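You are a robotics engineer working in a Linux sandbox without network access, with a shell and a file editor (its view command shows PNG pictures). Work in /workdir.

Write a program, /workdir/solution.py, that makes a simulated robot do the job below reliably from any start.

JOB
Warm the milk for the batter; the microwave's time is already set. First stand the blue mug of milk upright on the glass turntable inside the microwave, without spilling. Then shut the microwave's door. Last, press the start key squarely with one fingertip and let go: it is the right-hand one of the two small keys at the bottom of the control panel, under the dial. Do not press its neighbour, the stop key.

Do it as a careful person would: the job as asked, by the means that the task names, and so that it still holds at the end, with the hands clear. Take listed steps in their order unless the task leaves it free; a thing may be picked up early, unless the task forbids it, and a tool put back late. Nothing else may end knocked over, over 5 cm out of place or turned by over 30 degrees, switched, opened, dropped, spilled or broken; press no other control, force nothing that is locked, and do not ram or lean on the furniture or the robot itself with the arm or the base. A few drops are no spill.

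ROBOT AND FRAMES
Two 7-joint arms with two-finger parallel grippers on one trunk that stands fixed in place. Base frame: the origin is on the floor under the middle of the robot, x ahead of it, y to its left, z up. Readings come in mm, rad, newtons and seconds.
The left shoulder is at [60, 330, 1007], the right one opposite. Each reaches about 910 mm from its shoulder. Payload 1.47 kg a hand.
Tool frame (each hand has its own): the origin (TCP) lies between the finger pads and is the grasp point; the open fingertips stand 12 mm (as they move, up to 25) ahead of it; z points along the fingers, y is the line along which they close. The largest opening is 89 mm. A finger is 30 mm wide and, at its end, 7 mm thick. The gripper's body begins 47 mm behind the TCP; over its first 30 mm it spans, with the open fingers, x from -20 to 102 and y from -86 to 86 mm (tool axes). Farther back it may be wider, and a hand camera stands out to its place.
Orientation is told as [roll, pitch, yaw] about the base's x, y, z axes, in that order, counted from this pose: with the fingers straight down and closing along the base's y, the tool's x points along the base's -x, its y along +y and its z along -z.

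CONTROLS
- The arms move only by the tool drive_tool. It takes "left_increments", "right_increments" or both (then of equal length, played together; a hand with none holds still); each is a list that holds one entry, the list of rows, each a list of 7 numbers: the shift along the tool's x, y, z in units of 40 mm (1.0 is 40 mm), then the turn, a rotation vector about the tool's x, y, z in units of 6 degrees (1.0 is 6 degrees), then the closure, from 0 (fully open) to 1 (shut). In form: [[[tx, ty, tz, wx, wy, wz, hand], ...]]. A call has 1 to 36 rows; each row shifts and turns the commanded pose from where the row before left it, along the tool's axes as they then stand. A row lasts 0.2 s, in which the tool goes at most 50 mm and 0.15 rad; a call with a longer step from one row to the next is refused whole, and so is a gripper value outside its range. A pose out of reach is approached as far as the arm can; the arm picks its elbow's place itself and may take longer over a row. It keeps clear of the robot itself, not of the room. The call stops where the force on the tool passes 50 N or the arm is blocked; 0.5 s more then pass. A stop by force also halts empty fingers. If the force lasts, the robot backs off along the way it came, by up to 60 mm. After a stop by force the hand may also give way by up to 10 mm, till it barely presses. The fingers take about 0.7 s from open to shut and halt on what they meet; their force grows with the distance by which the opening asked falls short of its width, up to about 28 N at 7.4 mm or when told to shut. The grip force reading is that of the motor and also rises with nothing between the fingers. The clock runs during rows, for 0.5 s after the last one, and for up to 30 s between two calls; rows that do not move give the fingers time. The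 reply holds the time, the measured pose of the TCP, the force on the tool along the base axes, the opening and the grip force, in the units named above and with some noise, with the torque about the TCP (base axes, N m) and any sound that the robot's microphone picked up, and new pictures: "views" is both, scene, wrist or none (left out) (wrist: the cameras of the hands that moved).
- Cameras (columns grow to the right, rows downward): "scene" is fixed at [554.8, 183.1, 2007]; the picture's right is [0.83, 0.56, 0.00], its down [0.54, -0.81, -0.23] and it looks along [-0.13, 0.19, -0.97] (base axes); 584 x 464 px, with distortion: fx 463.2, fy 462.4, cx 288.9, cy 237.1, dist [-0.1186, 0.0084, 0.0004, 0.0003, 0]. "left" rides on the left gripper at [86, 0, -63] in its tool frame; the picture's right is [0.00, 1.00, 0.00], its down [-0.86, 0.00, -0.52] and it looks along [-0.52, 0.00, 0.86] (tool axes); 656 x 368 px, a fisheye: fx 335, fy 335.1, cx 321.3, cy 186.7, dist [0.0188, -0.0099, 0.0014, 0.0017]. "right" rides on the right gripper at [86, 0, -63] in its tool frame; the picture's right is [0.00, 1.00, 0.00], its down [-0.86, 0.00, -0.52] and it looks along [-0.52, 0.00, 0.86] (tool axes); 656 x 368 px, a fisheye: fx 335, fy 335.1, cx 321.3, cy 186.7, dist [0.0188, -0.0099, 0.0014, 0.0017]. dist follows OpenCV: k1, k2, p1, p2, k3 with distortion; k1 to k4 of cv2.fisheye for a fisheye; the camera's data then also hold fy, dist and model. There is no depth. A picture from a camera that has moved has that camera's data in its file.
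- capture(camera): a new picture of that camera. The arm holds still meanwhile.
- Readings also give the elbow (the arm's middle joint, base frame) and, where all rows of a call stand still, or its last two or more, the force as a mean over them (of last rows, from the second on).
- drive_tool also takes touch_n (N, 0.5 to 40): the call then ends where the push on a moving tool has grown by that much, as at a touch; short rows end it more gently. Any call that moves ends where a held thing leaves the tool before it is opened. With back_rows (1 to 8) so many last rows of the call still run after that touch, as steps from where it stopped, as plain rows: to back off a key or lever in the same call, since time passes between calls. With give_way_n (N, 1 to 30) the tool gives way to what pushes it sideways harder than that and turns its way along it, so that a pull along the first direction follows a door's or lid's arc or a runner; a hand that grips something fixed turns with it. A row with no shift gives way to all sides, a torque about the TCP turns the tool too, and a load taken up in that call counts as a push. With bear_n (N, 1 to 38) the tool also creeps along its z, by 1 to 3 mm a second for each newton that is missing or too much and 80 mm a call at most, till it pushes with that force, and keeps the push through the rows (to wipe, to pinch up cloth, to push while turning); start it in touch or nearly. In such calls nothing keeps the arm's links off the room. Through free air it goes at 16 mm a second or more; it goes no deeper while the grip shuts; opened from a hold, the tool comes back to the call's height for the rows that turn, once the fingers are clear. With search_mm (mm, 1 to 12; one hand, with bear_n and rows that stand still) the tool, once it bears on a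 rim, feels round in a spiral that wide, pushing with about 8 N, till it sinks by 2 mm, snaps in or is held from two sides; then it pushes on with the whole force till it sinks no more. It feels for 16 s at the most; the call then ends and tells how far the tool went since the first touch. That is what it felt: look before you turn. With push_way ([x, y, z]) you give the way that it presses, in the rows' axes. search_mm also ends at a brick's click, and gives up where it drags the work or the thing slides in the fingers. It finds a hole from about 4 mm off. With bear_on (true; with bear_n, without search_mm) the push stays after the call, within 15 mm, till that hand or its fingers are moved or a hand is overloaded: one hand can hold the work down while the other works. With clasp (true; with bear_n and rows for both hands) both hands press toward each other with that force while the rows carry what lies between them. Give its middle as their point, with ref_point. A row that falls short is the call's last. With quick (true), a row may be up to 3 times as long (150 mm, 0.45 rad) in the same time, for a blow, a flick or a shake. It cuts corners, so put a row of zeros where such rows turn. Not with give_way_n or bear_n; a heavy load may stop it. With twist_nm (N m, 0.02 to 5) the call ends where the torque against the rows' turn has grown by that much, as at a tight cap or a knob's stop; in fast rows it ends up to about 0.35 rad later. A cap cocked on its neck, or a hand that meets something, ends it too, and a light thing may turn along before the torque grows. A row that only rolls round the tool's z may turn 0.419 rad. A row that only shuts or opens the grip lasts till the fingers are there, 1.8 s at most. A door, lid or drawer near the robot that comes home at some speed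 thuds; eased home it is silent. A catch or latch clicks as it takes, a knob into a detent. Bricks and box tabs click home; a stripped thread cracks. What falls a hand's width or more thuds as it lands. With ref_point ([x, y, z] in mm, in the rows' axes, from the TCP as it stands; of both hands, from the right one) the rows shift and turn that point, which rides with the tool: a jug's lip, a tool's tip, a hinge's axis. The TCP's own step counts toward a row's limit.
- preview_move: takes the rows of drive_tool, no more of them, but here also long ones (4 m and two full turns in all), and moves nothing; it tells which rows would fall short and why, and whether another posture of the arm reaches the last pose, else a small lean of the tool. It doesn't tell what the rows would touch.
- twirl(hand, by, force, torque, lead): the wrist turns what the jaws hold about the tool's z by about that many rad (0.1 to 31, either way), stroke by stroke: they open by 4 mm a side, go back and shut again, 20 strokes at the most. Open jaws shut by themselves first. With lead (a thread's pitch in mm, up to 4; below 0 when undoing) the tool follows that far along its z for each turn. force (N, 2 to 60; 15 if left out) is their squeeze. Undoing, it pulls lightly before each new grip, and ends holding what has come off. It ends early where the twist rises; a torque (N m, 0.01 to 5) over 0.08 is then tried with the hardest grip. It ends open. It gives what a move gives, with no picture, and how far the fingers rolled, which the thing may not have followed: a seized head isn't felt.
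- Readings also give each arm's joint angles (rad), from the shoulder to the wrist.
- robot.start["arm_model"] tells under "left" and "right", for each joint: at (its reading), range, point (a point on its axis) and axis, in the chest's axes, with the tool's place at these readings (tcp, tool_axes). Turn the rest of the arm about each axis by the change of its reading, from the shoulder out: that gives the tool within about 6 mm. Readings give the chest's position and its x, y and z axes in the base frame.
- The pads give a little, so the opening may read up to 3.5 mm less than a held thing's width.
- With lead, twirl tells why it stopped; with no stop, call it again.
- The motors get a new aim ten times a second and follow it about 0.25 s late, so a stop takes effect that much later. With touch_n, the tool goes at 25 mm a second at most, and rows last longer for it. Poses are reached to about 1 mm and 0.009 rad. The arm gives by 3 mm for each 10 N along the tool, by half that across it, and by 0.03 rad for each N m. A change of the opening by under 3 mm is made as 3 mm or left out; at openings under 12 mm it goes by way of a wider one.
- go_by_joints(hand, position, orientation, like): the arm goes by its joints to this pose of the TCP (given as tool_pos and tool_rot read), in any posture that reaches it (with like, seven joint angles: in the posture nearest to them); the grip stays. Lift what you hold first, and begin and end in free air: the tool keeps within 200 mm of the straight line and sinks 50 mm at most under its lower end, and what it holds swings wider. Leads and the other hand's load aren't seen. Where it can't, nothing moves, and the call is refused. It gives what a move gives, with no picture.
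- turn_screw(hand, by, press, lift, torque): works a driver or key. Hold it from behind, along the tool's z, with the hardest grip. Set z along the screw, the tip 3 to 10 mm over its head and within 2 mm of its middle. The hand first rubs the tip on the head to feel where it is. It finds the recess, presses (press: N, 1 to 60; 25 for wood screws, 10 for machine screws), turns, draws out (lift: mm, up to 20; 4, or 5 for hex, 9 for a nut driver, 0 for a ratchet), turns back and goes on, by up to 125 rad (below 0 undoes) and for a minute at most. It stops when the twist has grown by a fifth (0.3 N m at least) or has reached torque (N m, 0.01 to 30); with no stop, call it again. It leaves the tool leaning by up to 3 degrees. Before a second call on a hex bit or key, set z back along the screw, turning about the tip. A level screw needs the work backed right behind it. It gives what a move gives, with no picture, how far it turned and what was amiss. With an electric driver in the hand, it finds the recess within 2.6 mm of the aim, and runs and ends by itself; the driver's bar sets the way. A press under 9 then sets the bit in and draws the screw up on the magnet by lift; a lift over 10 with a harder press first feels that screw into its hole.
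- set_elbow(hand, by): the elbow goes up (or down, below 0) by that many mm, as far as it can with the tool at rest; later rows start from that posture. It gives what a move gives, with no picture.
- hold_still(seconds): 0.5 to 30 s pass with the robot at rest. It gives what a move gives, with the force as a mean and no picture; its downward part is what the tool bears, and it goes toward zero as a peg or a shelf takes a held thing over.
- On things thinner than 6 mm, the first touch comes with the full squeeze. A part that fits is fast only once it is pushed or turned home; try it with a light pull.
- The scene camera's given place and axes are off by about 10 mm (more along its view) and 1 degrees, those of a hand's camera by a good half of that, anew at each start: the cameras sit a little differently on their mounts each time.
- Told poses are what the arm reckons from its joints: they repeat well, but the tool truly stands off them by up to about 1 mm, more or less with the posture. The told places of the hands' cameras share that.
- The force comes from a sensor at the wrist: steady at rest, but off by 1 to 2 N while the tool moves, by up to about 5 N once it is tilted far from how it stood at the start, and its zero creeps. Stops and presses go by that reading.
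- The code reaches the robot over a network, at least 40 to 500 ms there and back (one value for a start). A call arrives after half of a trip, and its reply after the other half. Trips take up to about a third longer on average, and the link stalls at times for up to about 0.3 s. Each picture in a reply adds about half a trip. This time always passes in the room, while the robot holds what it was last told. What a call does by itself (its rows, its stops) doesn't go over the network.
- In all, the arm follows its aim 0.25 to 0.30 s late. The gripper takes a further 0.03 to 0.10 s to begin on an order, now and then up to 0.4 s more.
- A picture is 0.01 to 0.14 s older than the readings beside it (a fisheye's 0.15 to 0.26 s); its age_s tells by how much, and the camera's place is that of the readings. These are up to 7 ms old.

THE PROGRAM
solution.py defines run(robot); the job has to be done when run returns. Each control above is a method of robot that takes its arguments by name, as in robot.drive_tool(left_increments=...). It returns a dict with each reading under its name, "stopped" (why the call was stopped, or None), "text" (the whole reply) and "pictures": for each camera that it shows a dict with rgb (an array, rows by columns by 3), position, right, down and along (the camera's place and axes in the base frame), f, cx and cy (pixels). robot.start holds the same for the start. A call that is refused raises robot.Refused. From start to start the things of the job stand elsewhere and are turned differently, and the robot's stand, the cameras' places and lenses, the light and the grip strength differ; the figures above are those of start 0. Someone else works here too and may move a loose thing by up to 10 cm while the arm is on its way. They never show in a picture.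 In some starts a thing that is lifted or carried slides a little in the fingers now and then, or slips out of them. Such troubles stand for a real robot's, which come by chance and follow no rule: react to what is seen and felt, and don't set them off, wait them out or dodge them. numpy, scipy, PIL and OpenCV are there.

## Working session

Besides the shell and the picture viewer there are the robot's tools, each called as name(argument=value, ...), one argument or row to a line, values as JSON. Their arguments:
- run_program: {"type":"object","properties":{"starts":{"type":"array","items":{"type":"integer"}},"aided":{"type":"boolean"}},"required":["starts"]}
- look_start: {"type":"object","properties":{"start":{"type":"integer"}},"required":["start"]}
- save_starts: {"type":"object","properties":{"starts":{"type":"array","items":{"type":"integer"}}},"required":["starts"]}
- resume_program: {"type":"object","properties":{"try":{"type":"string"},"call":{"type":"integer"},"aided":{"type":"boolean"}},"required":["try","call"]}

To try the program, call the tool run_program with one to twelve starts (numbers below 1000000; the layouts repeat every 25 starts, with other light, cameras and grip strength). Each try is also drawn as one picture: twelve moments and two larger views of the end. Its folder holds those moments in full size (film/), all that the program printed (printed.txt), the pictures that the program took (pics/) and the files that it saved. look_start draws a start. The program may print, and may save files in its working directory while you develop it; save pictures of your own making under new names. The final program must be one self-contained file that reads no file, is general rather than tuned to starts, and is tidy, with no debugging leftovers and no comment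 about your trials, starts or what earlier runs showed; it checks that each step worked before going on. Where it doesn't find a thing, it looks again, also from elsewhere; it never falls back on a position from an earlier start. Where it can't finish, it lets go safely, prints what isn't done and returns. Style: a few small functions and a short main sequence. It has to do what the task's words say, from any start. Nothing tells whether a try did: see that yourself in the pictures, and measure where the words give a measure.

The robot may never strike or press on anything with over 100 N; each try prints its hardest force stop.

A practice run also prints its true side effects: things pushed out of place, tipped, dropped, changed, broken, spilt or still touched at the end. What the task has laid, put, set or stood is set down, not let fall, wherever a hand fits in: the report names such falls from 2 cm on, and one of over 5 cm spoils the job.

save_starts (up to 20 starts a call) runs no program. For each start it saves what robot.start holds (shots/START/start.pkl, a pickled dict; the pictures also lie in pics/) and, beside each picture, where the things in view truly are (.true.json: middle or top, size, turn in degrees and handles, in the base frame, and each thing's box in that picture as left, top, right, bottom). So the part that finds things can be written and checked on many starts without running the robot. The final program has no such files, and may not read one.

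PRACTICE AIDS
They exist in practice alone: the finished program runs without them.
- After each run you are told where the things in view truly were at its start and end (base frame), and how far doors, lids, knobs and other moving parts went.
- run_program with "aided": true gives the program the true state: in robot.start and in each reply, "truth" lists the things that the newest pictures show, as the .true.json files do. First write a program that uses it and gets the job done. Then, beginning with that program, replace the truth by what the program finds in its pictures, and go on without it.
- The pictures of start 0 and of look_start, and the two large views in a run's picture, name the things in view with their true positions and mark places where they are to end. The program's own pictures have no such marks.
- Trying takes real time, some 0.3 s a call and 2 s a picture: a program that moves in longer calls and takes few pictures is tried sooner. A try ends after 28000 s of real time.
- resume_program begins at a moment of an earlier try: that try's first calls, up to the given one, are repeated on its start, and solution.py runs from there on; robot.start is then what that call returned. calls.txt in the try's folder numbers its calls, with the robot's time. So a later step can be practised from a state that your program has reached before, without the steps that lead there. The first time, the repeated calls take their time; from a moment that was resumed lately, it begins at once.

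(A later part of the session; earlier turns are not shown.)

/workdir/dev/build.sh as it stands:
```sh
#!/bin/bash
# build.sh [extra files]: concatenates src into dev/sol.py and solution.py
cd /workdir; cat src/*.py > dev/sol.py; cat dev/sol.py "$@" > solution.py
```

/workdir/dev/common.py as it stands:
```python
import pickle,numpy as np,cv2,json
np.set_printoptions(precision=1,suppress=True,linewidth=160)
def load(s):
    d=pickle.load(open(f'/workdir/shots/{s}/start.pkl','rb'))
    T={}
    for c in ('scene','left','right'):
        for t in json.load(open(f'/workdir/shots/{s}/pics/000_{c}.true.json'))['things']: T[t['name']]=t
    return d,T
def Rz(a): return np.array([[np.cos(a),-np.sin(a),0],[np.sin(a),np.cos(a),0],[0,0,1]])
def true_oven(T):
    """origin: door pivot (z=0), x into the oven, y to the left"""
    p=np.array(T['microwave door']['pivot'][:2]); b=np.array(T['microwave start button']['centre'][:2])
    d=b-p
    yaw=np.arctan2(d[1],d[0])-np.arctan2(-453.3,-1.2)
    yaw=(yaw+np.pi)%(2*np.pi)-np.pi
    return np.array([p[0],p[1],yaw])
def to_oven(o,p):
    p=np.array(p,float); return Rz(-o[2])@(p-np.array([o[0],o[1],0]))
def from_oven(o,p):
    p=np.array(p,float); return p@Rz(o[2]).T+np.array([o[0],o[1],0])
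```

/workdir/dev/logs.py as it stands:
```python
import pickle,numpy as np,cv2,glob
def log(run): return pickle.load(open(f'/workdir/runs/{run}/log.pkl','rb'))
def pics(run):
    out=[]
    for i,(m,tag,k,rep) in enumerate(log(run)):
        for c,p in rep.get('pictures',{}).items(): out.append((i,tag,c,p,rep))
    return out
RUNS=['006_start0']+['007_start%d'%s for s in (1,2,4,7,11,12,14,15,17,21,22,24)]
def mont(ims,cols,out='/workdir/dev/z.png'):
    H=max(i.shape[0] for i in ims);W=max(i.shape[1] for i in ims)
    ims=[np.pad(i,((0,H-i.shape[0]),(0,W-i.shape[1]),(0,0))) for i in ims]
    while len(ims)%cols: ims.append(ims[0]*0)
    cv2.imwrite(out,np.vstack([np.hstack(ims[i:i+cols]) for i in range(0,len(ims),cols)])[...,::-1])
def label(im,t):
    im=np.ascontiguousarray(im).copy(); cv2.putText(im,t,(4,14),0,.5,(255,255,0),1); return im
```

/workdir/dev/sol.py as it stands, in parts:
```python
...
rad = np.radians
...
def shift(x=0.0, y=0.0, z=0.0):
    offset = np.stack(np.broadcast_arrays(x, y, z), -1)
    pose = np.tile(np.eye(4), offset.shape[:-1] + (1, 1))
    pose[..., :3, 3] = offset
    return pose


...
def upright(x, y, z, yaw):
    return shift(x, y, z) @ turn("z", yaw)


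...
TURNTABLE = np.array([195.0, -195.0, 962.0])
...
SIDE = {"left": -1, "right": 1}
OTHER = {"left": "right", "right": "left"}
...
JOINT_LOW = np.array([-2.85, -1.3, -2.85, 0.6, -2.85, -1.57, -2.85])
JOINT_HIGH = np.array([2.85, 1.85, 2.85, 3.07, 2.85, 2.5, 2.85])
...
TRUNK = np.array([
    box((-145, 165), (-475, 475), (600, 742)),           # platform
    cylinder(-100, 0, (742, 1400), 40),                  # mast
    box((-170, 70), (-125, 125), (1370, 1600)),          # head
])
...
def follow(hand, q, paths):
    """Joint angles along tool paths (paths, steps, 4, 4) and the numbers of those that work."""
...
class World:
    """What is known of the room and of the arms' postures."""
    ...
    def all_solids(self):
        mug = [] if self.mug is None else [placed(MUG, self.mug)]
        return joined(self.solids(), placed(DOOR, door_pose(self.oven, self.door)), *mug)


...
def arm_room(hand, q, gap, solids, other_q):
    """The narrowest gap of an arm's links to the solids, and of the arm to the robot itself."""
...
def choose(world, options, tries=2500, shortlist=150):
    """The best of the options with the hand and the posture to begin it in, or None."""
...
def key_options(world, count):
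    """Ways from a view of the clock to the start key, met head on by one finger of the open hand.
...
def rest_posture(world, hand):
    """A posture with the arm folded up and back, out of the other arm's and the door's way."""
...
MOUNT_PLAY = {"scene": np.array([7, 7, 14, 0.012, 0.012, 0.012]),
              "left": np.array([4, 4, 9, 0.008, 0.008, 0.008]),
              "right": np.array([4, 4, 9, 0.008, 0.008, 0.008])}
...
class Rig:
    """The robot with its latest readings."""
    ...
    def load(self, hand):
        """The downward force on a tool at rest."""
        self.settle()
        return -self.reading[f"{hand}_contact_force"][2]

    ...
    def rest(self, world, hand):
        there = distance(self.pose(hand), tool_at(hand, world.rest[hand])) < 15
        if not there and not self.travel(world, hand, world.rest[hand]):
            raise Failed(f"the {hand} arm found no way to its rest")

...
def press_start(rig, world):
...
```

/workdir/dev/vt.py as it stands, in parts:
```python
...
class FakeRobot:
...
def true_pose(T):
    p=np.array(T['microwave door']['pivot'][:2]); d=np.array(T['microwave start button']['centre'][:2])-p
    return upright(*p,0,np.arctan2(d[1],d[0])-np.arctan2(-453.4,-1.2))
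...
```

run_program(
  starts=[3012,3013,3014,3015,3016,3017,3018,3019,3020,3021,3022,3023],
)

```text
start 3012: the program ran to its end; ended at 406 s after 168 calls; force stops 0; side effects: none; picture: runs/030_start3012/film.png
truly, at the start (base frame, mm): mug middle [506.0, -306.0, 957.0], turned 54.0 degrees; microwave plate top [898.0, -272.0, 962.0], turned -128.0 degrees; microwave door middle [732.0, 133.0, 1061.0], turned to 100.0 degrees (shut 0.0, open 100.0); microwave start button middle [584.0, -352.0, 959.0], slid to -0.0 (shut 0.0, open 2.0); microwave stop button middle [611.0, -318.0, 959.0], slid to -0.0 (shut 0.0, open 2.0); microwave time dial middle [590.0, -329.0, 1067.0], turned to 30.0 degrees (shut 0.0, open 330.0)
truly, at the end (base frame, mm): mug middle [887.0, -250.0, 1009.0], turned 32.0 degrees; microwave door middle [762.0, -153.0, 1061.0], turned to -0.0 degrees (shut 0.0, open 100.0); microwave start button middle [584.0, -352.0, 959.0], slid to -0.0 (shut 0.0, open 2.0); microwave stop button middle [611.0, -318.0, 959.0], slid to -0.0 (shut 0.0, open 2.0); microwave time dial middle [590.0, -329.0, 1067.0], turned to 30.0 degrees (shut 0.0, open 330.0); stand mixer beater middle [510.0, -637.0, 1036.0], turned to -0.0 degrees (shut 0.0, open 180.0); mixer bowl middle [498.0, -651.0, 1026.0], turned -128.0 degrees; microwave turntable middle [898.0, -272.0, 958.0], turned to 376.1 degrees (shut 0.0, open 90.0)
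truly, parts that move: microwave door turns from 0 (shut) to 100 (open) degrees: 100 at the start, -0 to 100 on the way, -0 at the end; microwave start button slides from 0 (shut) to 2 (open) mm: -0 at the start, -0 to 1.7 on the way, -0 at the end; microwave stop button slides from 0 (shut) to 2 (open) mm: -0 at the start, -0 to -0 on the way, -0 at the end; microwave time dial turns from 0 (shut) to 330 (open) degrees: 30 at the start, 30 to 30 on the way, 30 at the end; stand mixer head turns from 0 (shut) to 50 (open) degrees: -0 at the start, -0 to -0 on the way, -0 at the end; stand mixer beater turns from 0 (shut) to 180 (open) degrees: -0 at the start, -0 to -0 on the way, -0 at the end; top kitchen unit drawer slides from 0 (shut) to 475 (open) mm: 0 at the start, 0 to 0 on the way, 0 at the end; second kitchen unit drawer slides from 0 (shut) to 475 (open) mm: 0 at the start, 0 to 0 on the way, 0 at the end

start 3013: the program ran to its end; ended at 321 s after 127 calls; force stops 0; side effects: none; picture: runs/030_start3013/film.png
truly, at the start (base frame, mm): mug middle [676.0, -133.0, 957.0], turned 6.0 degrees; microwave plate top [947.0, 136.0, 962.0], turned -87.0 degrees; microwave door middle [555.0, 330.0, 1061.0], turned to 100.0 degrees (shut 0.0, open 100.0); microwave start button middle [764.0, -132.0, 959.0], slid to -0.0 (shut 0.0, open 2.0); microwave stop button middle [761.0, -88.0, 959.0], slid to -0.0 (shut 0.0, open 2.0)
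truly, at the end (base frame, mm): mug middle [934.0, 122.0, 1009.0], turned 57.0 degrees; microwave door middle [766.0, 135.0, 1061.0], turned to -0.0 degrees (shut 0.0, open 100.0); microwave start button middle [764.0, -132.0, 959.0], slid to -0.0 (shut 0.0, open 2.0); microwave stop button middle [761.0, -88.0, 959.0], slid to -0.0 (shut 0.0, open 2.0); microwave time dial middle [754.0, -110.0, 1067.0], turned to 30.0 degrees (shut 0.0, open 330.0); stand mixer beater middle [896.0, -394.0, 1036.0], turned to -0.0 degrees (shut 0.0, open 180.0); mixer bowl middle [897.0, -413.0, 1026.0], turned -87.0 degrees
truly, parts that move: microwave door turns from 0 (shut) to 100 (open) degrees: 100 at the start, -0 to 100 on the way, -0 at the end; microwave start button slides from 0 (shut) to 2 (open) mm: -0 at the start, -0 to 0.9 on the way, -0 at the end; microwave stop button slides from 0 (shut) to 2 (open) mm: -0 at the start, -0 to -0 on the way, -0 at the end; microwave time dial turns from 0 (shut) to 330 (open) degrees: 30 at the start, 30 to 30 on the way, 30 at the end; stand mixer beater turns from 0 (shut) to 180 (open) degrees: -0 at the start, -0 to -0 on the way, -0 at the end; microwave turntable turns from 0 (shut) to 90 (open) degrees: 0 at the start, 0 to 174.3 on the way, 174.3 at the end; top kitchen unit drawer slides from 0 (shut) to 475 (open) mm: 0 at the start, 0 to 0 on the way, 0 at the end; stand mixer head turns from 0 (shut) to 50 (open) degrees: -0 at the start, -0 to -0 on the way, -0 at the end

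start 3014: the program ran to its end; ended at 333 s after 147 calls; force stops 0; side effects: none; picture: runs/030_start3014/film.png
truly, at the start (base frame, mm): mug middle [408.0, -545.0, 957.0], turned 116.0 degrees; microwave plate top [714.0, -636.0, 962.0], turned -141.0 degrees; microwave door middle [637.0, -206.0, 1061.0], turned to 100.0 degrees (shut 0.0, open 100.0); microwave start button middle [389.0, -648.0, 959.0], slid to -0.0 (shut 0.0, open 2.0); microwave stop button middle [423.0, -620.0, 959.0], slid to -0.0 (shut 0.0, open 2.0); microwave time dial middle [401.0, -627.0, 1067.0], turned to 30.0 degrees (shut 0.0, open 330.0)
truly, at the end (base frame, mm): mug middle [721.0, -633.0, 1009.0], turned 0.0 degrees; microwave plate top [714.0, -636.0, 962.0], turned -141.0 degrees; microwave door middle [606.0, -491.0, 1061.0], turned to -0.0 degrees (shut 0.0, open 100.0); microwave start button middle [389.0, -648.0, 959.0], slid to -0.0 (shut 0.0, open 2.0); microwave stop button middle [423.0, -620.0, 959.0], slid to -0.0 (shut 0.0, open 2.0); microwave time dial middle [401.0, -627.0, 1067.0], turned to 30.0 degrees (shut 0.0, open 330.0); stand mixer beater middle [256.0, -911.0, 1036.0], turned to -0.0 degrees (shut 0.0, open 180.0); mixer bowl middle [242.0, -922.0, 1026.0], turned -141.0 degrees; stand mixer head middle [308.0, -973.0, 1196.0], turned to -0.0 degrees (shut 0.0, open 50.0); microwave turntable middle [714.0, -636.0, 958.0], turned to 0.0 degrees (shut 0.0, open 90.0)
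truly, parts that move: microwave door turns from 0 (shut) to 100 (open) degrees: 100 at the start, -0 to 100 on the way, -0 at the end; microwave start button slides from 0 (shut) to 2 (open) mm: -0 at the start, -0 to -0 on the way, -0 at the end; microwave stop button slides from 0 (shut) to 2 (open) mm: -0 at the start, -0 to -0 on the way, -0 at the end; microwave time dial turns from 0 (shut) to 330 (open) degrees: 30 at the start, 30 to 30 on the way, 30 at the end; microwave turntable turns from 0 (shut) to 90 (open) degrees: 0 at the start, 0 to 0 on the way, 0 at the end; stand mixer beater turns from 0 (shut) to 180 (open) degrees: -0 at the start, -0 to -0 on the way, -0 at the end; stand mixer head turns from 0 (shut) to 50 (open) degrees: -0 at the start, -0 to -0 on the way, -0 at the end
Not done: pressing the start key; the start key could not be pressed.

start 3015: the program ran to its end; ended at 465 s after 198 calls; force stops 0; side effects: none; picture: runs/030_start3015/film.png
truly, at the start (base frame, mm): mug middle [372.0, -508.0, 957.0], turned 17.0 degrees; microwave plate top [761.0, -523.0, 962.0], turned -135.0 degrees; microwave door middle [640.0, -103.0, 1061.0], turned to 100.0 degrees (shut 0.0, open 100.0); microwave start button middle [439.0, -568.0, 959.0], slid to -0.0 (shut 0.0, open 2.0); microwave stop button middle [470.0, -537.0, 959.0], slid to -0.0 (shut 0.0, open 2.0); microwave time dial middle [448.0, -546.0, 1067.0], turned to 30.0 degrees (shut 0.0, open 330.0)
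truly, at the end (base frame, mm): mug middle [763.0, -507.0, 1009.0], turned 85.0 degrees; microwave plate top [761.0, -523.0, 962.0], turned -63.0 degrees; microwave door middle [638.0, -390.0, 1061.0], turned to -0.0 degrees (shut 0.0, open 100.0); microwave start button middle [439.0, -568.0, 959.0], slid to -0.0 (shut 0.0, open 2.0); microwave stop button middle [470.0, -537.0, 959.0], slid to -0.0 (shut 0.0, open 2.0); microwave time dial middle [448.0, -546.0, 1067.0], turned to 30.0 degrees (shut 0.0, open 330.0); stand mixer beater middle [334.0, -843.0, 1036.0], turned to -0.0 degrees (shut 0.0, open 180.0); mixer bowl middle [321.0, -856.0, 1026.0], turned -135.0 degrees; microwave turntable middle [761.0, -523.0, 958.0], turned to 431.3 degrees (shut 0.0, open 90.0)
truly, parts that move: microwave door turns from 0 (shut) to 100 (open) degrees: 100 at the start, -0 to 100 on the way, -0 at the end; microwave start button slides from 0 (shut) to 2 (open) mm: -0 at the start, -0 to 1.1 on the way, -0 at the end; microwave stop button slides from 0 (shut) to 2 (open) mm: -0 at the start, -0 to -0 on the way, -0 at the end; microwave time dial turns from 0 (shut) to 330 (open) degrees: 30 at the start, 30 to 30 on the way, 30 at the end; stand mixer head turns from 0 (shut) to 50 (open) degrees: -0 at the start, -0 to -0 on the way, -0 at the end; stand mixer beater turns from 0 (shut) to 180 (open) degrees: -0 at the start, -0 to -0 on the way, -0 at the end; top kitchen unit drawer slides from 0 (shut) to 475 (open) mm: 0 at the start, 0 to 0 on the way, 0 at the end; microwave turntable turns from 0 (shut) to 90 (open) degrees: 0 at the start, 0 to 431.3 on the way, 431.3 at the end

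start 3016: the program ran to its end; ended at 365 s after 153 calls; force stops 0; side effects: none; picture: runs/030_start3016/film.png
truly, at the start (base frame, mm): mug middle [200.0, -753.0, 957.0], turned 48.0 degrees; microwave plate top [687.0, -701.0, 962.0], turned -141.0 degrees; microwave door middle [615.0, -270.0, 1061.0], turned to 100.0 degrees (shut 0.0, open 100.0); microwave start button middle [362.0, -709.0, 959.0], slid to -0.0 (shut 0.0, open 2.0); microwave stop button middle [397.0, -682.0, 959.0], slid to -0.0 (shut 0.0, open 2.0); microwave time dial middle [374.0, -688.0, 1067.0], turned to 30.0 degrees (shut 0.0, open 330.0); stand mixer beater middle [227.0, -970.0, 1036.0], turned to -0.0 degrees (shut 0.0, open 180.0)
truly, at the end (base frame, mm): mug middle [671.0, -704.0, 1009.0], turned 48.0 degrees; microwave plate top [687.0, -701.0, 962.0], turned -81.0 degrees; microwave door middle [581.0, -555.0, 1061.0], turned to -0.0 degrees (shut 0.0, open 100.0); microwave start button middle [362.0, -709.0, 959.0], slid to -0.0 (shut 0.0, open 2.0); microwave stop button middle [397.0, -682.0, 959.0], slid to -0.0 (shut 0.0, open 2.0); microwave time dial middle [374.0, -688.0, 1067.0], turned to 30.0 degrees (shut 0.0, open 330.0); stand mixer beater middle [227.0, -970.0, 1036.0], turned to -0.0 degrees (shut 0.0, open 180.0); mixer bowl middle [212.0, -982.0, 1026.0], turned -141.0 degrees; stand mixer head middle [277.0, -1033.0, 1196.0], turned to -0.0 degrees (shut 0.0, open 50.0)
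truly, parts that move: microwave door turns from 0 (shut) to 100 (open) degrees: 100 at the start, -0 to 100 on the way, -0 at the end; microwave start button slides from 0 (shut) to 2 (open) mm: -0 at the start, -0 to 1.8 on the way, -0 at the end; microwave stop button slides from 0 (shut) to 2 (open) mm: -0 at the start, -0 to -0 on the way, -0 at the end; microwave time dial turns from 0 (shut) to 330 (open) degrees: 30 at the start, 30 to 30 on the way, 30 at the end; stand mixer beater turns from 0 (shut) to 180 (open) degrees: -0 at the start, -0 to -0 on the way, -0 at the end; stand mixer head turns from 0 (shut) to 50 (open) degrees: -0 at the start, -0 to -0 on the way, -0 at the end; top kitchen unit drawer slides from 0 (shut) to 475 (open) mm: 0 at the start, 0 to 0 on the way, 0 at the end; second kitchen unit drawer slides from 0 (shut) to 475 (open) mm: 0 at the start, 0 to 0 on the way, 0 at the end

start 3017: the program ran to its end; ended at 183 s after 90 calls; force stops 0; side effects: none; picture: runs/030_start3017/film.png
truly, at the start (base frame, mm): mug middle [417.0, 90.0, 957.0], turned 63.0 degrees; microwave plate top [672.0, 254.0, 962.0], turned -87.0 degrees; microwave door middle [282.0, 450.0, 1061.0], turned to 100.0 degrees (shut 0.0, open 100.0); microwave start button middle [488.0, -13.0, 959.0], slid to -0.0 (shut 0.0, open 2.0); microwave stop button middle [486.0, 31.0, 959.0], slid to -0.0 (shut 0.0, open 2.0); microwave time dial middle [478.0, 9.0, 1067.0], turned to 30.0 degrees (shut 0.0, open 330.0); stand mixer beater middle [618.0, -276.0, 1036.0], turned to -0.0 degrees (shut 0.0, open 180.0)
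truly, at the end (base frame, mm): mug middle [660.0, 262.0, 1009.0], turned 60.0 degrees; microwave door middle [282.0, 450.0, 1061.0], turned to 100.0 degrees (shut 0.0, open 100.0); microwave start button middle [488.0, -13.0, 959.0], slid to -0.0 (shut 0.0, open 2.0); microwave time dial middle [478.0, 9.0, 1067.0], turned to 30.0 degrees (shut 0.0, open 330.0); microwave turntable middle [672.0, 254.0, 958.0], turned to -0.0 degrees (shut 0.0, open 90.0)
truly, parts that move: microwave door turns from 0 (shut) to 100 (open) degrees: 100 at the start, 100 to 100 on the way, 100 at the end; microwave start button slides from 0 (shut) to 2 (open) mm: -0 at the start, -0 to -0 on the way, -0 at the end; microwave stop button slides from 0 (shut) to 2 (open) mm: -0 at the start, -0 to -0 on the way, -0 at the end; microwave time dial turns from 0 (shut) to 330 (open) degrees: 30 at the start, 30 to 30 on the way, 30 at the end; stand mixer beater turns from 0 (shut) to 180 (open) degrees: -0 at the start, -0 to -0 on the way, -0 at the end; stand mixer head turns from 0 (shut) to 50 (open) degrees: -0 at the start, -0 to -0 on the way, -0 at the end; microwave turntable turns from 0 (shut) to 90 (open) degrees: 0 at the start, 0 to 0 on the way, -0 at the end
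Not done: shutting the door, pressing the start key; the robot's shoulder stands in the door's swing.

start 3018: the program ran to its end; ended at 387 s after 157 calls; force stops 0; side effects: none; picture: runs/030_start3018/film.png
truly, at the start (base frame, mm): mug middle [725.0, -248.0, 957.0], turned -159.0 degrees; microwave plate top [940.0, 212.0, 962.0], turned -84.0 degrees; microwave door middle [538.0, 382.0, 1061.0], turned to 100.0 degrees (shut 0.0, open 100.0); microwave start button middle [773.0, -66.0, 959.0], slid to -0.0 (shut 0.0, open 2.0); microwave stop button middle [768.0, -23.0, 959.0], slid to -0.0 (shut 0.0, open 2.0)
truly, at the end (base frame, mm): mug middle [961.0, 205.0, 1009.0], turned 25.0 degrees; microwave door middle [760.0, 201.0, 1061.0], turned to -0.0 degrees (shut 0.0, open 100.0); microwave start button middle [773.0, -66.0, 959.0], slid to -0.0 (shut 0.0, open 2.0); microwave stop button middle [768.0, -23.0, 959.0], slid to -0.0 (shut 0.0, open 2.0); microwave time dial middle [762.0, -45.0, 1067.0], turned to 30.0 degrees (shut 0.0, open 330.0); stand mixer beater middle [921.0, -321.0, 1036.0], turned to -0.0 degrees (shut 0.0, open 180.0); mixer bowl middle [923.0, -339.0, 1026.0], turned -84.0 degrees; stand mixer head middle [1001.0, -312.0, 1196.0], turned to -0.0 degrees (shut 0.0, open 50.0)
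truly, parts that move: microwave door turns from 0 (shut) to 100 (open) degrees: 100 at the start, -0 to 100 on the way, -0 at the end; microwave start button slides from 0 (shut) to 2 (open) mm: -0 at the start, -0 to 1.8 on the way, -0 at the end; microwave stop button slides from 0 (shut) to 2 (open) mm: -0 at the start, -0 to -0 on the way, -0 at the end; microwave time dial turns from 0 (shut) to 330 (open) degrees: 30 at the start, 30 to 30 on the way, 30 at the end; stand mixer beater turns from 0 (shut) to 180 (open) degrees: -0 at the start, -0 to -0 on the way, -0 at the end; stand mixer head turns from 0 (shut) to 50 (open) degrees: -0 at the start, -0 to -0 on the way, -0 at the end; top kitchen unit drawer slides from 0 (shut) to 475 (open) mm: 0 at the start, 0 to 0 on the way, 0 at the end; second kitchen unit drawer slides from 0 (shut) to 475 (open) mm: 0 at the start, 0 to 0 on the way, 0 at the end

start 3019: the program ran to its end; ended at 340 s after 151 calls; force stops 0; side effects: none; picture: runs/030_start3019/film.png
truly, at the start (base frame, mm): mug middle [487.0, 69.0, 957.0], turned 148.0 degrees; microwave plate top [775.0, 174.0, 962.0], turned -94.0 degrees; microwave door middle [410.0, 415.0, 1061.0], turned to 100.0 degrees (shut 0.0, open 100.0); microwave start button middle [560.0, -69.0, 959.0], slid to -0.0 (shut 0.0, open 2.0); microwave stop button middle [563.0, -25.0, 959.0], slid to -0.0 (shut 0.0, open 2.0); microwave time dial middle [553.0, -46.0, 1067.0], turned to 30.0 degrees (shut 0.0, open 330.0); stand mixer beater middle [659.0, -346.0, 1036.0], turned to -0.0 degrees (shut 0.0, open 180.0)
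truly, at the end (base frame, mm): mug middle [764.0, 179.0, 1009.0], turned 15.0 degrees; microwave door middle [596.0, 196.0, 1061.0], turned to -0.0 degrees (shut 0.0, open 100.0); microwave start button middle [560.0, -69.0, 959.0], slid to -0.0 (shut 0.0, open 2.0); microwave stop button middle [563.0, -25.0, 959.0], slid to -0.0 (shut 0.0, open 2.0); microwave time dial middle [553.0, -46.0, 1067.0], turned to 30.0 degrees (shut 0.0, open 330.0); stand mixer beater middle [659.0, -346.0, 1036.0], turned to -0.0 degrees (shut 0.0, open 180.0); mixer bowl middle [658.0, -364.0, 1026.0], turned -94.0 degrees; stand mixer head middle [740.0, -352.0, 1196.0], turned to -0.0 degrees (shut 0.0, open 50.0); microwave turntable middle [775.0, 174.0, 958.0], turned to 392.2 degrees (shut 0.0, open 90.0)
truly, parts that move: microwave door turns from 0 (shut) to 100 (open) degrees: 100 at the start, -0 to 100 on the way, -0 at the end; microwave start button slides from 0 (shut) to 2 (open) mm: -0 at the start, -0 to 1.7 on the way, -0 at the end; microwave stop button slides from 0 (shut) to 2 (open) mm: -0 at the start, -0 to -0 on the way, -0 at the end; microwave time dial turns from 0 (shut) to 330 (open) degrees: 30 at the start, 30 to 30 on the way, 30 at the end; stand mixer beater turns from 0 (shut) to 180 (open) degrees: -0 at the start, -0 to -0 on the way, -0 at the end; stand mixer head turns from 0 (shut) to 50 (open) degrees: -0 at the start, -0 to -0 on the way, -0 at the end; microwave turntable turns from 0 (shut) to 90 (open) degrees: 0 at the start, -0.1 to 392.2 on the way, 392.2 at the end; top kitchen unit drawer slides from 0 (shut) to 475 (open) mm: 0 at the start, 0 to 0 on the way, 0 at the end

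start 3020: the program ran to its end; ended at 297 s after 128 calls; force stops 0; side effects: none; picture: runs/030_start3020/film.png
truly, at the start (base frame, mm): mug middle [408.0, -610.0, 957.0], turned 47.0 degrees; microwave plate top [790.0, -621.0, 962.0], turned -138.0 degrees; microwave door middle [693.0, -196.0, 1061.0], turned to 100.0 degrees (shut 0.0, open 100.0); microwave start button middle [467.0, -649.0, 959.0], slid to -0.0 (shut 0.0, open 2.0); microwave stop button middle [499.0, -619.0, 959.0], slid to -0.0 (shut 0.0, open 2.0); microwave time dial middle [477.0, -628.0, 1067.0], turned to 30.0 degrees (shut 0.0, open 330.0); stand mixer beater middle [347.0, -918.0, 1036.0], turned to -0.0 degrees (shut 0.0, open 180.0); mixer bowl middle [333.0, -930.0, 1026.0], turned -138.0 degrees
truly, at the end (base frame, mm): mug middle [786.0, -604.0, 1009.0], turned 94.0 degrees; microwave plate top [790.0, -621.0, 962.0], turned -72.0 degrees; microwave door middle [675.0, -482.0, 1061.0], turned to -0.0 degrees (shut 0.0, open 100.0); microwave start button middle [467.0, -649.0, 959.0], slid to -0.0 (shut 0.0, open 2.0); microwave stop button middle [499.0, -619.0, 959.0], slid to -0.0 (shut 0.0, open 2.0); microwave time dial middle [477.0, -628.0, 1067.0], turned to 30.0 degrees (shut 0.0, open 330.0); stand mixer beater middle [347.0, -918.0, 1036.0], turned to -0.0 degrees (shut 0.0, open 180.0); mixer bowl middle [333.0, -930.0, 1026.0], turned -138.0 degrees; microwave turntable middle [790.0, -621.0, 958.0], turned to 425.7 degrees (shut 0.0, open 90.0)
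truly, parts that move: microwave door turns from 0 (shut) to 100 (open) degrees: 100 at the start, -0 to 100 on the way, -0 at the end; microwave start button slides from 0 (shut) to 2 (open) mm: -0 at the start, -0 to 2 on the way, -0 at the end; microwave stop button slides from 0 (shut) to 2 (open) mm: -0 at the start, -0 to -0 on the way, -0 at the end; microwave time dial turns from 0 (shut) to 330 (open) degrees: 30 at the start, 30 to 30 on the way, 30 at the end; stand mixer beater turns from 0 (shut) to 180 (open) degrees: -0 at the start, -0 to -0 on the way, -0 at the end; stand mixer head turns from 0 (shut) to 50 (open) degrees: -0 at the start, -0 to -0 on the way, -0 at the end; top kitchen unit drawer slides from 0 (shut) to 475 (open) mm: 0 at the start, 0 to 0 on the way, 0 at the end; microwave turntable turns from 0 (shut) to 90 (open) degrees: 0 at the start, 0 to 425.7 on the way, 425.7 at the end

start 3021: the program ran to its end; ended at 353 s after 137 calls; force stops 0; side effects: none; picture: runs/030_start3021/film.png
truly, at the start (base frame, mm): mug middle [736.0, -160.0, 957.0], turned 174.0 degrees; microwave plate top [966.0, 244.0, 962.0], turned -84.0 degrees; microwave door middle [564.0, 415.0, 1061.0], turned to 100.0 degrees (shut 0.0, open 100.0); microwave start button middle [798.0, -34.0, 959.0], slid to -0.0 (shut 0.0, open 2.0); microwave stop button middle [793.0, 10.0, 959.0], slid to -0.0 (shut 0.0, open 2.0)
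truly, at the end (base frame, mm): mug middle [960.0, 214.0, 1009.0], turned 17.0 degrees; microwave door middle [786.0, 233.0, 1061.0], turned to -0.0 degrees (shut 0.0, open 100.0); microwave start button middle [798.0, -34.0, 959.0], slid to -0.0 (shut 0.0, open 2.0); microwave stop button middle [793.0, 10.0, 959.0], slid to -0.0 (shut 0.0, open 2.0); microwave time dial middle [787.0, -13.0, 1067.0], turned to 30.0 degrees (shut 0.0, open 330.0); stand mixer beater middle [945.0, -289.0, 1036.0], turned to -0.0 degrees (shut 0.0, open 180.0); mixer bowl middle [947.0, -307.0, 1026.0], turned -84.0 degrees
truly, parts that move: microwave door turns from 0 (shut) to 100 (open) degrees: 100 at the start, -0 to 100 on the way, -0 at the end; microwave start button slides from 0 (shut) to 2 (open) mm: -0 at the start, -0 to 1.2 on the way, -0 at the end; microwave stop button slides from 0 (shut) to 2 (open) mm: -0 at the start, -0 to -0 on the way, -0 at the end; microwave time dial turns from 0 (shut) to 330 (open) degrees: 30 at the start, 30 to 30 on the way, 30 at the end; stand mixer beater turns from 0 (shut) to 180 (open) degrees: -0 at the start, -0 to -0 on the way, -0 at the end; stand mixer head turns from 0 (shut) to 50 (open) degrees: -0 at the start, -0 to -0 on the way, -0 at the end; top kitchen unit drawer slides from 0 (shut) to 475 (open) mm: 0 at the start, 0 to 0 on the way, 0 at the end; second kitchen unit drawer slides from 0 (shut) to 475 (open) mm: 0 at the start, 0 to 0 on the way, 0 at the end

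start 3022: the program ran to its end; ended at 150 s after 68 calls; force stops 0; side effects: none; picture: runs/030_start3022/film.png
truly, at the start (base frame, mm): mug middle [392.0, 1.0, 957.0], turned -62.0 degrees; microwave plate top [643.0, 189.0, 962.0], turned -92.0 degrees; microwave door middle [270.0, 416.0, 1061.0], turned to 100.0 degrees (shut 0.0, open 100.0); microwave start button middle [438.0, -62.0, 959.0], slid to -0.0 (shut 0.0, open 2.0); microwave stop button middle [439.0, -18.0, 959.0], slid to -0.0 (shut 0.0, open 2.0); microwave time dial middle [429.0, -40.0, 1067.0], turned to 30.0 degrees (shut 0.0, open 330.0); stand mixer beater middle [546.0, -336.0, 1036.0], turned to -0.0 degrees (shut 0.0, open 180.0); mixer bowl middle [546.0, -354.0, 1026.0], turned -92.0 degrees; stand mixer head middle [627.0, -339.0, 1196.0], turned to -0.0 degrees (shut 0.0, open 50.0)
truly, at the end (base frame, mm): mug middle [645.0, 178.0, 1009.0], turned -41.0 degrees; microwave plate top [643.0, 189.0, 962.0], turned -92.0 degrees; microwave door middle [270.0, 416.0, 1061.0], turned to 100.0 degrees (shut 0.0, open 100.0); microwave start button middle [438.0, -62.0, 959.0], slid to -0.0 (shut 0.0, open 2.0); microwave stop button middle [439.0, -18.0, 959.0], slid to -0.0 (shut 0.0, open 2.0); microwave time dial middle [429.0, -40.0, 1067.0], turned to 30.0 degrees (shut 0.0, open 330.0); microwave turntable middle [643.0, 189.0, 958.0], turned to -0.0 degrees (shut 0.0, open 90.0)
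truly, parts that move: microwave door turns from 0 (shut) to 100 (open) degrees: 100 at the start, 100 to 100 on the way, 100 at the end; microwave start button slides from 0 (shut) to 2 (open) mm: -0 at the start, -0 to -0 on the way, -0 at the end; microwave stop button slides from 0 (shut) to 2 (open) mm: -0 at the start, -0 to -0 on the way, -0 at the end; microwave time dial turns from 0 (shut) to 330 (open) degrees: 30 at the start, 30 to 30 on the way, 30 at the end; stand mixer beater turns from 0 (shut) to 180 (open) degrees: -0 at the start, -0 to -0 on the way, -0 at the end; stand mixer head turns from 0 (shut) to 50 (open) degrees: -0 at the start, -0 to -0 on the way, -0 at the end; microwave turntable turns from 0 (shut) to 90 (open) degrees: 0 at the start, 0 to 0 on the way, -0 at the end; top kitchen unit drawer slides from 0 (shut) to 475 (open) mm: 0 at the start, 0 to 0 on the way, 0 at the end
Not done: shutting the door, pressing the start key; the robot's shoulder stands in the door's swing.

start 3023: the program ran to its end; ended at 385 s after 160 calls; force stops 0; side effects: none; picture: runs/030_start3023/film.png
truly, at the start (base frame, mm): mug middle [648.0, -394.0, 957.0], turned -5.0 degrees; microwave plate top [906.0, 152.0, 962.0], turned -90.0 degrees; microwave door middle [525.0, 367.0, 1061.0], turned to 100.0 degrees (shut 0.0, open 100.0); microwave start button middle [709.0, -105.0, 959.0], slid to -0.0 (shut 0.0, open 2.0); microwave stop button middle [709.0, -61.0, 959.0], slid to -0.0 (shut 0.0, open 2.0); microwave time dial middle [700.0, -83.0, 1067.0], turned to 30.0 degrees (shut 0.0, open 330.0)
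truly, at the end (base frame, mm): mug middle [892.0, 165.0, 1009.0], turned 83.0 degrees; microwave door middle [725.0, 161.0, 1061.0], turned to -0.0 degrees (shut 0.0, open 100.0); microwave start button middle [709.0, -105.0, 959.0], slid to -0.0 (shut 0.0, open 2.0); microwave stop button middle [709.0, -61.0, 959.0], slid to -0.0 (shut 0.0, open 2.0); microwave time dial middle [700.0, -83.0, 1067.0], turned to 30.0 degrees (shut 0.0, open 330.0); stand mixer beater middle [827.0, -375.0, 1036.0], turned to -0.0 degrees (shut 0.0, open 180.0); mixer bowl middle [826.0, -393.0, 1026.0], turned -90.0 degrees; microwave turntable middle [906.0, 152.0, 958.0], turned to 420.7 degrees (shut 0.0, open 90.0)
truly, parts that move: microwave door turns from 0 (shut) to 100 (open) degrees: 100 at the start, -0 to 100 on the way, -0 at the end; microwave start button slides from 0 (shut) to 2 (open) mm: -0 at the start, -0 to 1.5 on the way, -0 at the end; microwave stop button slides from 0 (shut) to 2 (open) mm: -0 at the start, -0 to -0 on the way, -0 at the end; microwave time dial turns from 0 (shut) to 330 (open) degrees: 30 at the start, 30 to 30 on the way, 30 at the end; microwave turntable turns from 0 (shut) to 90 (open) degrees: 0 at the start, 0 to 420.7 on the way, 420.7 at the end; stand mixer beater turns from 0 (shut) to 180 (open) degrees: -0 at the start, -0 to -0 on the way, -0 at the end; stand mixer head turns from 0 (shut) to 50 (open) degrees: -0 at the start, -0 to -0 on the way, -0 at the end; stand mixer speed dial turns from 0 (shut) to 120 (open) degrees: 0 at the start, 0 to 0 on the way, 0 at the end
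```

```bash
cd /workdir && tail -22 runs/030_start3014/calls.txt | tr '\n' ';'; echo; ls runs/030_start3014/pics | grep png | tail -5 | tr '\n' ' '; cut -c1-60 runs/030_start3014/pics/000_scene.json
```

```text
126 300.3 s drive_tool;127 301.5 s go_by_joints;128 303.7 s drive_tool;129 305.0 s go_by_joints;130 307.2 s drive_tool;131 308.4 s go_by_joints;132 310.7 s drive_tool;133 311.9 s go_by_joints;134 314.6 s drive_tool;135 315.8 s go_by_joints;136 317.9 s drive_tool;137 318.8 s go_by_joints;138 321.2 s drive_tool;139 322.1 s go_by_joints;140 324.3 s drive_tool;141 325.2 s go_by_joints;142 326.8 s drive_tool;143 327.6 s go_by_joints;144 329.3 s drive_tool;145 330.1 s go_by_joints;146 332.2 s drive_tool;147 333.3 s go_by_joints;
112_right.png 116_right.png 125_right.png 141_scene.png 154_scene.png {"position": [644.3, -243.5, 2018.0], "right": [-0.5355, 0.8
```

View /workdir/runs/030_start3014/film.png

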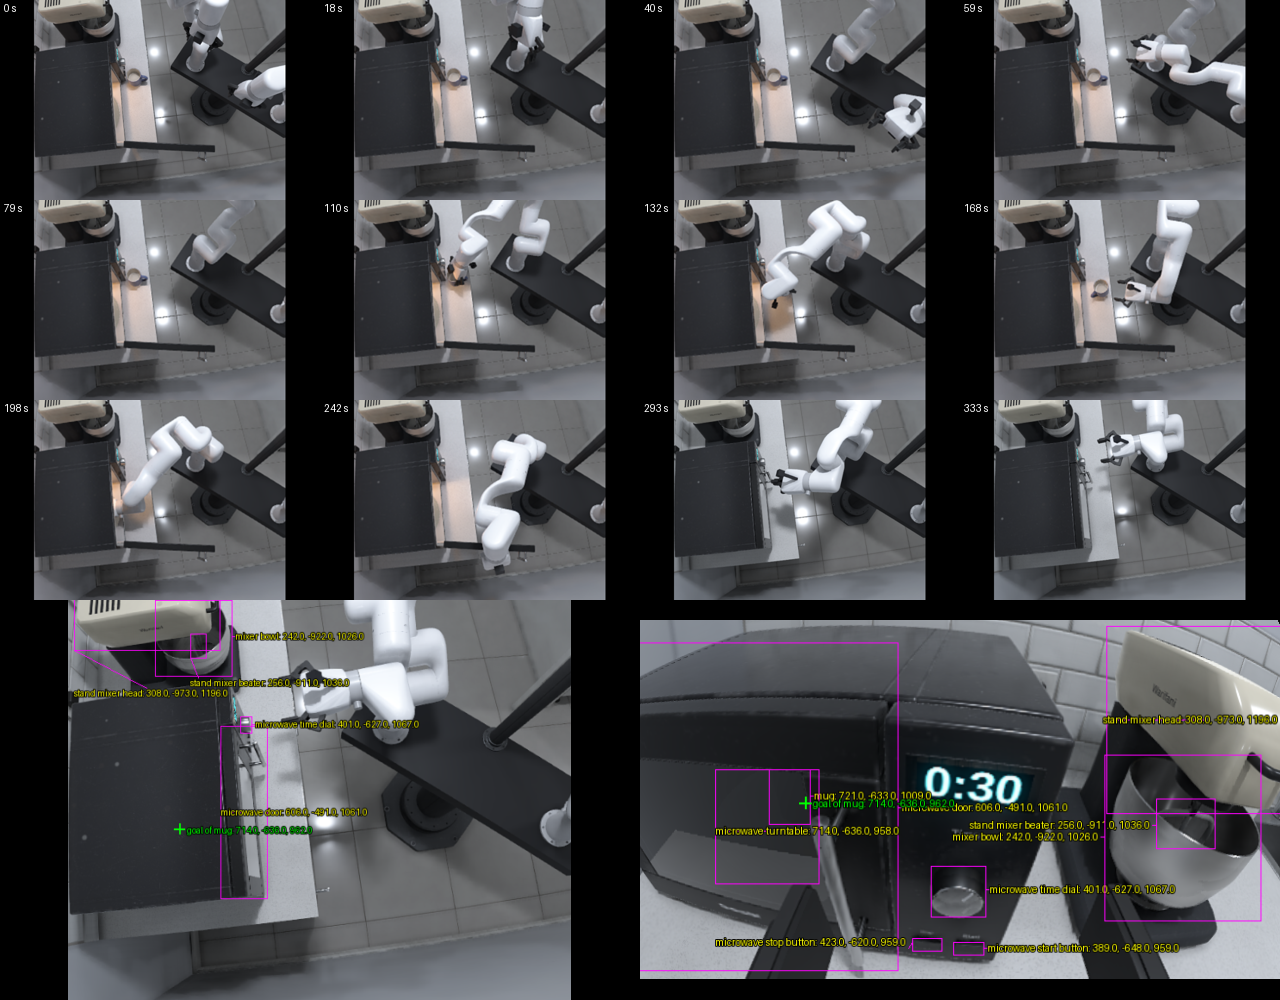

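```bash
cd /workdir && sed -n 120,126p runs/030_start3014/calls.txt | tr '\n' ';'; cat > dev/probe3.py <<'EOF'


def run(robot):
    np.set_printoptions(precision=2,suppress=True,linewidth=170)
    rig=Rig(robot); pics={}; T={}
    for c in ('scene','right','left'):
        r=robot.capture(camera=c); pics[c]=r['pictures'][c]
        for t in r.get('truth',[]): T[t['name']]=t
    p=np.array(T['microwave door']['pivot'][:2]); d=np.array([389,-648])-p
    oven=upright(*p,0,np.arctan2(d[1],d[0])-np.arctan2(-453.4,-1.2))
    mounts={c:np.zeros(6) for c in MOUNT_PLAY}
    w=World(oven,rad(100),oven@shift(*TURNTABLE),rig.q,{},TRUNK,[],mounts)
    w.rest={h:rest_posture(w,h) for h in SIDE}; w.door=0.
    b,f=Rig.begin,still_fits
    def begin(s,w,plan,c=0.):
        r=b(s,w,plan,c); print('plan',plan.hand,'%.1f'%plan.cost,plan.start,'got',s.q[plan.hand],r); return r
    def fits(w,h,o,i):
        r=f(w,h,o,i); t,a=follow(h,w.q[h][None],o.paths[[i]])
        print('  fits',r,len(a),len(a) and [x.min().round() for x in arm_room(h,t[0],89,w.all_solids(),w.rest[OTHER[h]])]); return r
    Rig.begin=begin; globals()['still_fits']=fits
    globals()['press_key']=lambda *a:False
    try: press_start(rig,w)
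    except Failed as e: print(e)
EOF
dev/build.sh dev/probe3.py
```

```text
120 289.4 s drive_tool;121 291.6 s drive_tool;122 292.7 s hold_still;123 292.7 s capture;124 295.2 s drive_tool;125 297.9 s drive_tool;126 300.3 s drive_tool;
```

resume_program(
  try="030_start3014",
  call=137,
  aided=true,
)

```text
start 3014: the program ran to its end; ended at 342 s after 19 calls; force stops 0; side effects: none; picture: runs/031_start3014/film.png
truly, at the start (base frame, mm): mug middle [408.0, -545.0, 957.0], turned 116.0 degrees; microwave plate top [714.0, -636.0, 962.0], turned -141.0 degrees; microwave door middle [637.0, -206.0, 1061.0], turned to 100.0 degrees (shut 0.0, open 100.0); microwave start button middle [389.0, -648.0, 959.0], slid to -0.0 (shut 0.0, open 2.0); microwave stop button middle [423.0, -620.0, 959.0], slid to -0.0 (shut 0.0, open 2.0); microwave time dial middle [401.0, -627.0, 1067.0], turned to 30.0 degrees (shut 0.0, open 330.0)
truly, at the end (base frame, mm): mug middle [721.0, -633.0, 1009.0], turned 0.0 degrees; microwave door middle [606.0, -491.0, 1061.0], turned to -0.0 degrees (shut 0.0, open 100.0); microwave start button middle [389.0, -648.0, 959.0], slid to -0.0 (shut 0.0, open 2.0); microwave stop button middle [423.0, -620.0, 959.0], slid to -0.0 (shut 0.0, open 2.0); microwave time dial middle [401.0, -627.0, 1067.0], turned to 30.0 degrees (shut 0.0, open 330.0); stand mixer beater middle [256.0, -911.0, 1036.0], turned to -0.0 degrees (shut 0.0, open 180.0); mixer bowl middle [242.0, -922.0, 1026.0], turned -141.0 degrees; stand mixer head middle [308.0, -973.0, 1196.0], turned to -0.0 degrees (shut 0.0, open 50.0)
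truly, parts that move: microwave door turns from 0 (shut) to 100 (open) degrees: 100 at the start, -0 to 100 on the way, -0 at the end; microwave start button slides from 0 (shut) to 2 (open) mm: -0 at the start, -0 to -0 on the way, -0 at the end; microwave stop button slides from 0 (shut) to 2 (open) mm: -0 at the start, -0 to -0 on the way, -0 at the end; microwave time dial turns from 0 (shut) to 330 (open) degrees: 30 at the start, 30 to 30 on the way, 30 at the end; microwave turntable turns from 0 (shut) to 90 (open) degrees: 0 at the start, 0 to 0 on the way, 0 at the end; stand mixer beater turns from 0 (shut) to 180 (open) degrees: -0 at the start, -0 to -0 on the way, -0 at the end; stand mixer head turns from 0 (shut) to 50 (open) degrees: -0 at the start, -0 to -0 on the way, -0 at the end
plan right 3.4 [ 0.92 -0.86 -0.54  2.79  1.25 -1.52 -1.36] got [ 0.82 -0.83 -0.48  2.8   1.28 -1.45 -1.33] True
  fits False 0 0
plan right 3.5 [ 0.86 -0.95 -0.46  2.72  1.32 -1.49 -1.64] got [ 0.85 -0.95 -0.46  2.72  1.32 -1.48 -1.64] True
  fits True 1 [np.float64(72.0), np.float64(39.0)]
plan right 3.4 [ 0.83 -0.94 -0.47  2.82  1.28 -1.52 -1.5 ] got [ 0.73 -0.9  -0.4   2.82  1.32 -1.44 -1.48] True
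  fits False 0 0
plan right 3.2 [ 0.83 -0.98 -0.48  2.79  1.25 -1.5  -1.47] got [ 0.73 -0.95 -0.42  2.8   1.28 -1.42 -1.44] True
  fits False 0 0
plan right 3.4 [ 0.85 -1.18 -0.46  2.81  1.24 -1.52 -1.58] got [ 0.46 -1.05 -0.29  2.84  1.33 -1.19 -1.47] True
  fits False 0 0
the start key could not be pressed
```

```bash
cd /workdir && dev/build.sh && cmp solution.py dev/solution_final.py && echo clean
```

```text
clean
```

```bash
cd /workdir/dev && cat > v26.py <<'EOF'
from vt import *
import glob,os
np.set_printoptions(precision=2)
print([j['range'] for j in C.load(0)[0]['arm_model']['right']['joints']] if 'joints' in C.load(0)[0]['arm_model']['right'] else list(C.load(0)[0]['arm_model']['right']))
L=[];Q=[]
for d in sorted(glob.glob('/workdir/runs/01[345]_*')+glob.glob('/workdir/runs/029_*')):
    for m,_,k,rep in logs.log(os.path.basename(d)):
        if m=='go_by_joints': L.append((k['like'],rep[k['hand']+'_joint angles']))
        if m=='drive_tool': Q+=[rep[h+'_joint angles'] for h in SIDE]
L=np.array(L); e=abs(L[:,0]-L[:,1]).max(1); print(len(L),np.percentile(e,[50,90,97,99])); print(np.min(Q,0),np.max(Q,0))
for j in range(7):
    for name,lee in(('low',L[:,0,j]-JOINT_LOW[j]),('high',JOINT_HIGH[j]-L[:,0,j])):
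        if (lee<.3).sum(): print(j,name,[(int(m.sum()),int((e[m]>.06).sum())) for m in((lee>=a)&(lee<b) for a,b in((0,.08),(.08,.16),(.16,.3)))])
EOF
cat > v27.py <<'EOF'
"""key plans on all layouts: cost, leeway, squareness"""
from vt import *
import sol
np.set_printoptions(precision=2)
for s in map(int,sys.argv[1:]):
    d,T=C.load(s); o=true_pose(T); rig=Rig(FakeRobot(d))
    w=World(o,rad(100),o@shift(*TURNTABLE),rig.q,{},TRUNK,[],{}); w.rest={h:rest_posture(w,h) for h in SIDE}; w.q=dict(w.rest); w.door=0.; out=[]
    for k in range(4):
        op=key_options(w,400); p=choose(w,op)
        if p is None: out.append('None'); continue
        t=follow(p.hand,p.start[None],p.path[None])[0][0]; lee=np.minimum(t-JOINT_LOW,JOINT_HIGH-t); a,b=np.unravel_index(lee.argmin(),lee.shape)
        out.append('%s c%.1f lee%.2f@%d,j%d %.0fdeg'%(p.hand[0],p.cost,lee.min(),a,b,np.degrees(np.arccos(p.path[-1,:3,2]@o[:3,0]))))
    if p is None or p.cost>1.6: print(s,' | '.join(out),flush=True)
EOF
export OMP_NUM_THREADS=1; python3 v26.py & python3 v27.py $(seq 0 24) > a.txt; wait; cat a.txt
```

```text
['at', 'range', 'point', 'axis', 'slides', 'tcp', 'tool_axes']
1048 [0.03 0.1  0.26 0.41]
[-2.7  -1.31 -2.48  0.36 -2.86 -1.59 -2.78] [2.38 1.78 2.63 3.05 2.75 2.75 2.79]
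0 low [(1, 1), (0, 0), (1, 1)]
1 low [(1, 0), (5, 2), (11, 6)]
1 high [(0, 0), (0, 0), (1, 0)]
2 high [(1, 1), (1, 1), (1, 1)]
3 low [(1, 1), (0, 0), (2, 1)]
3 high [(0, 0), (5, 2), (11, 2)]
4 low [(5, 4), (1, 1), (5, 5)]
4 high [(0, 0), (1, 1), (1, 0)]
5 low [(5, 1), (3, 0), (13, 7)]
5 high [(1, 1), (2, 1), (3, 2)]
6 low [(0, 0), (0, 0), (4, 3)]
6 high [(2, 1), (0, 0), (3, 1)]
1 r c4.7 lee0.02@0,j1 9deg | r c4.2 lee0.03@0,j1 9deg | r c3.9 lee0.05@0,j1 11deg | r c4.0 lee0.01@0,j1 9deg
8 r c1.6 lee0.13@6,j3 5deg | r c1.6 lee0.10@9,j5 4deg | r c1.6 lee0.10@9,j5 4deg | r c1.8 lee0.08@9,j5 4deg
14 r c3.0 lee0.00@9,j5 5deg | r c3.7 lee0.01@6,j3 7deg | r c3.5 lee0.01@6,j3 7deg | r c3.6 lee0.07@6,j3 10deg
15 r c2.4 lee0.05@7,j3 6deg | r c2.3 lee0.04@0,j1 4deg | r c2.5 lee0.02@0,j1 4deg | r c2.4 lee0.06@9,j3 6deg
16 r c2.3 lee0.08@6,j3 6deg | r c1.9 lee0.08@6,j3 4deg | r c2.2 lee0.06@5,j3 4deg | r c2.2 lee0.05@0,j5 4deg
```

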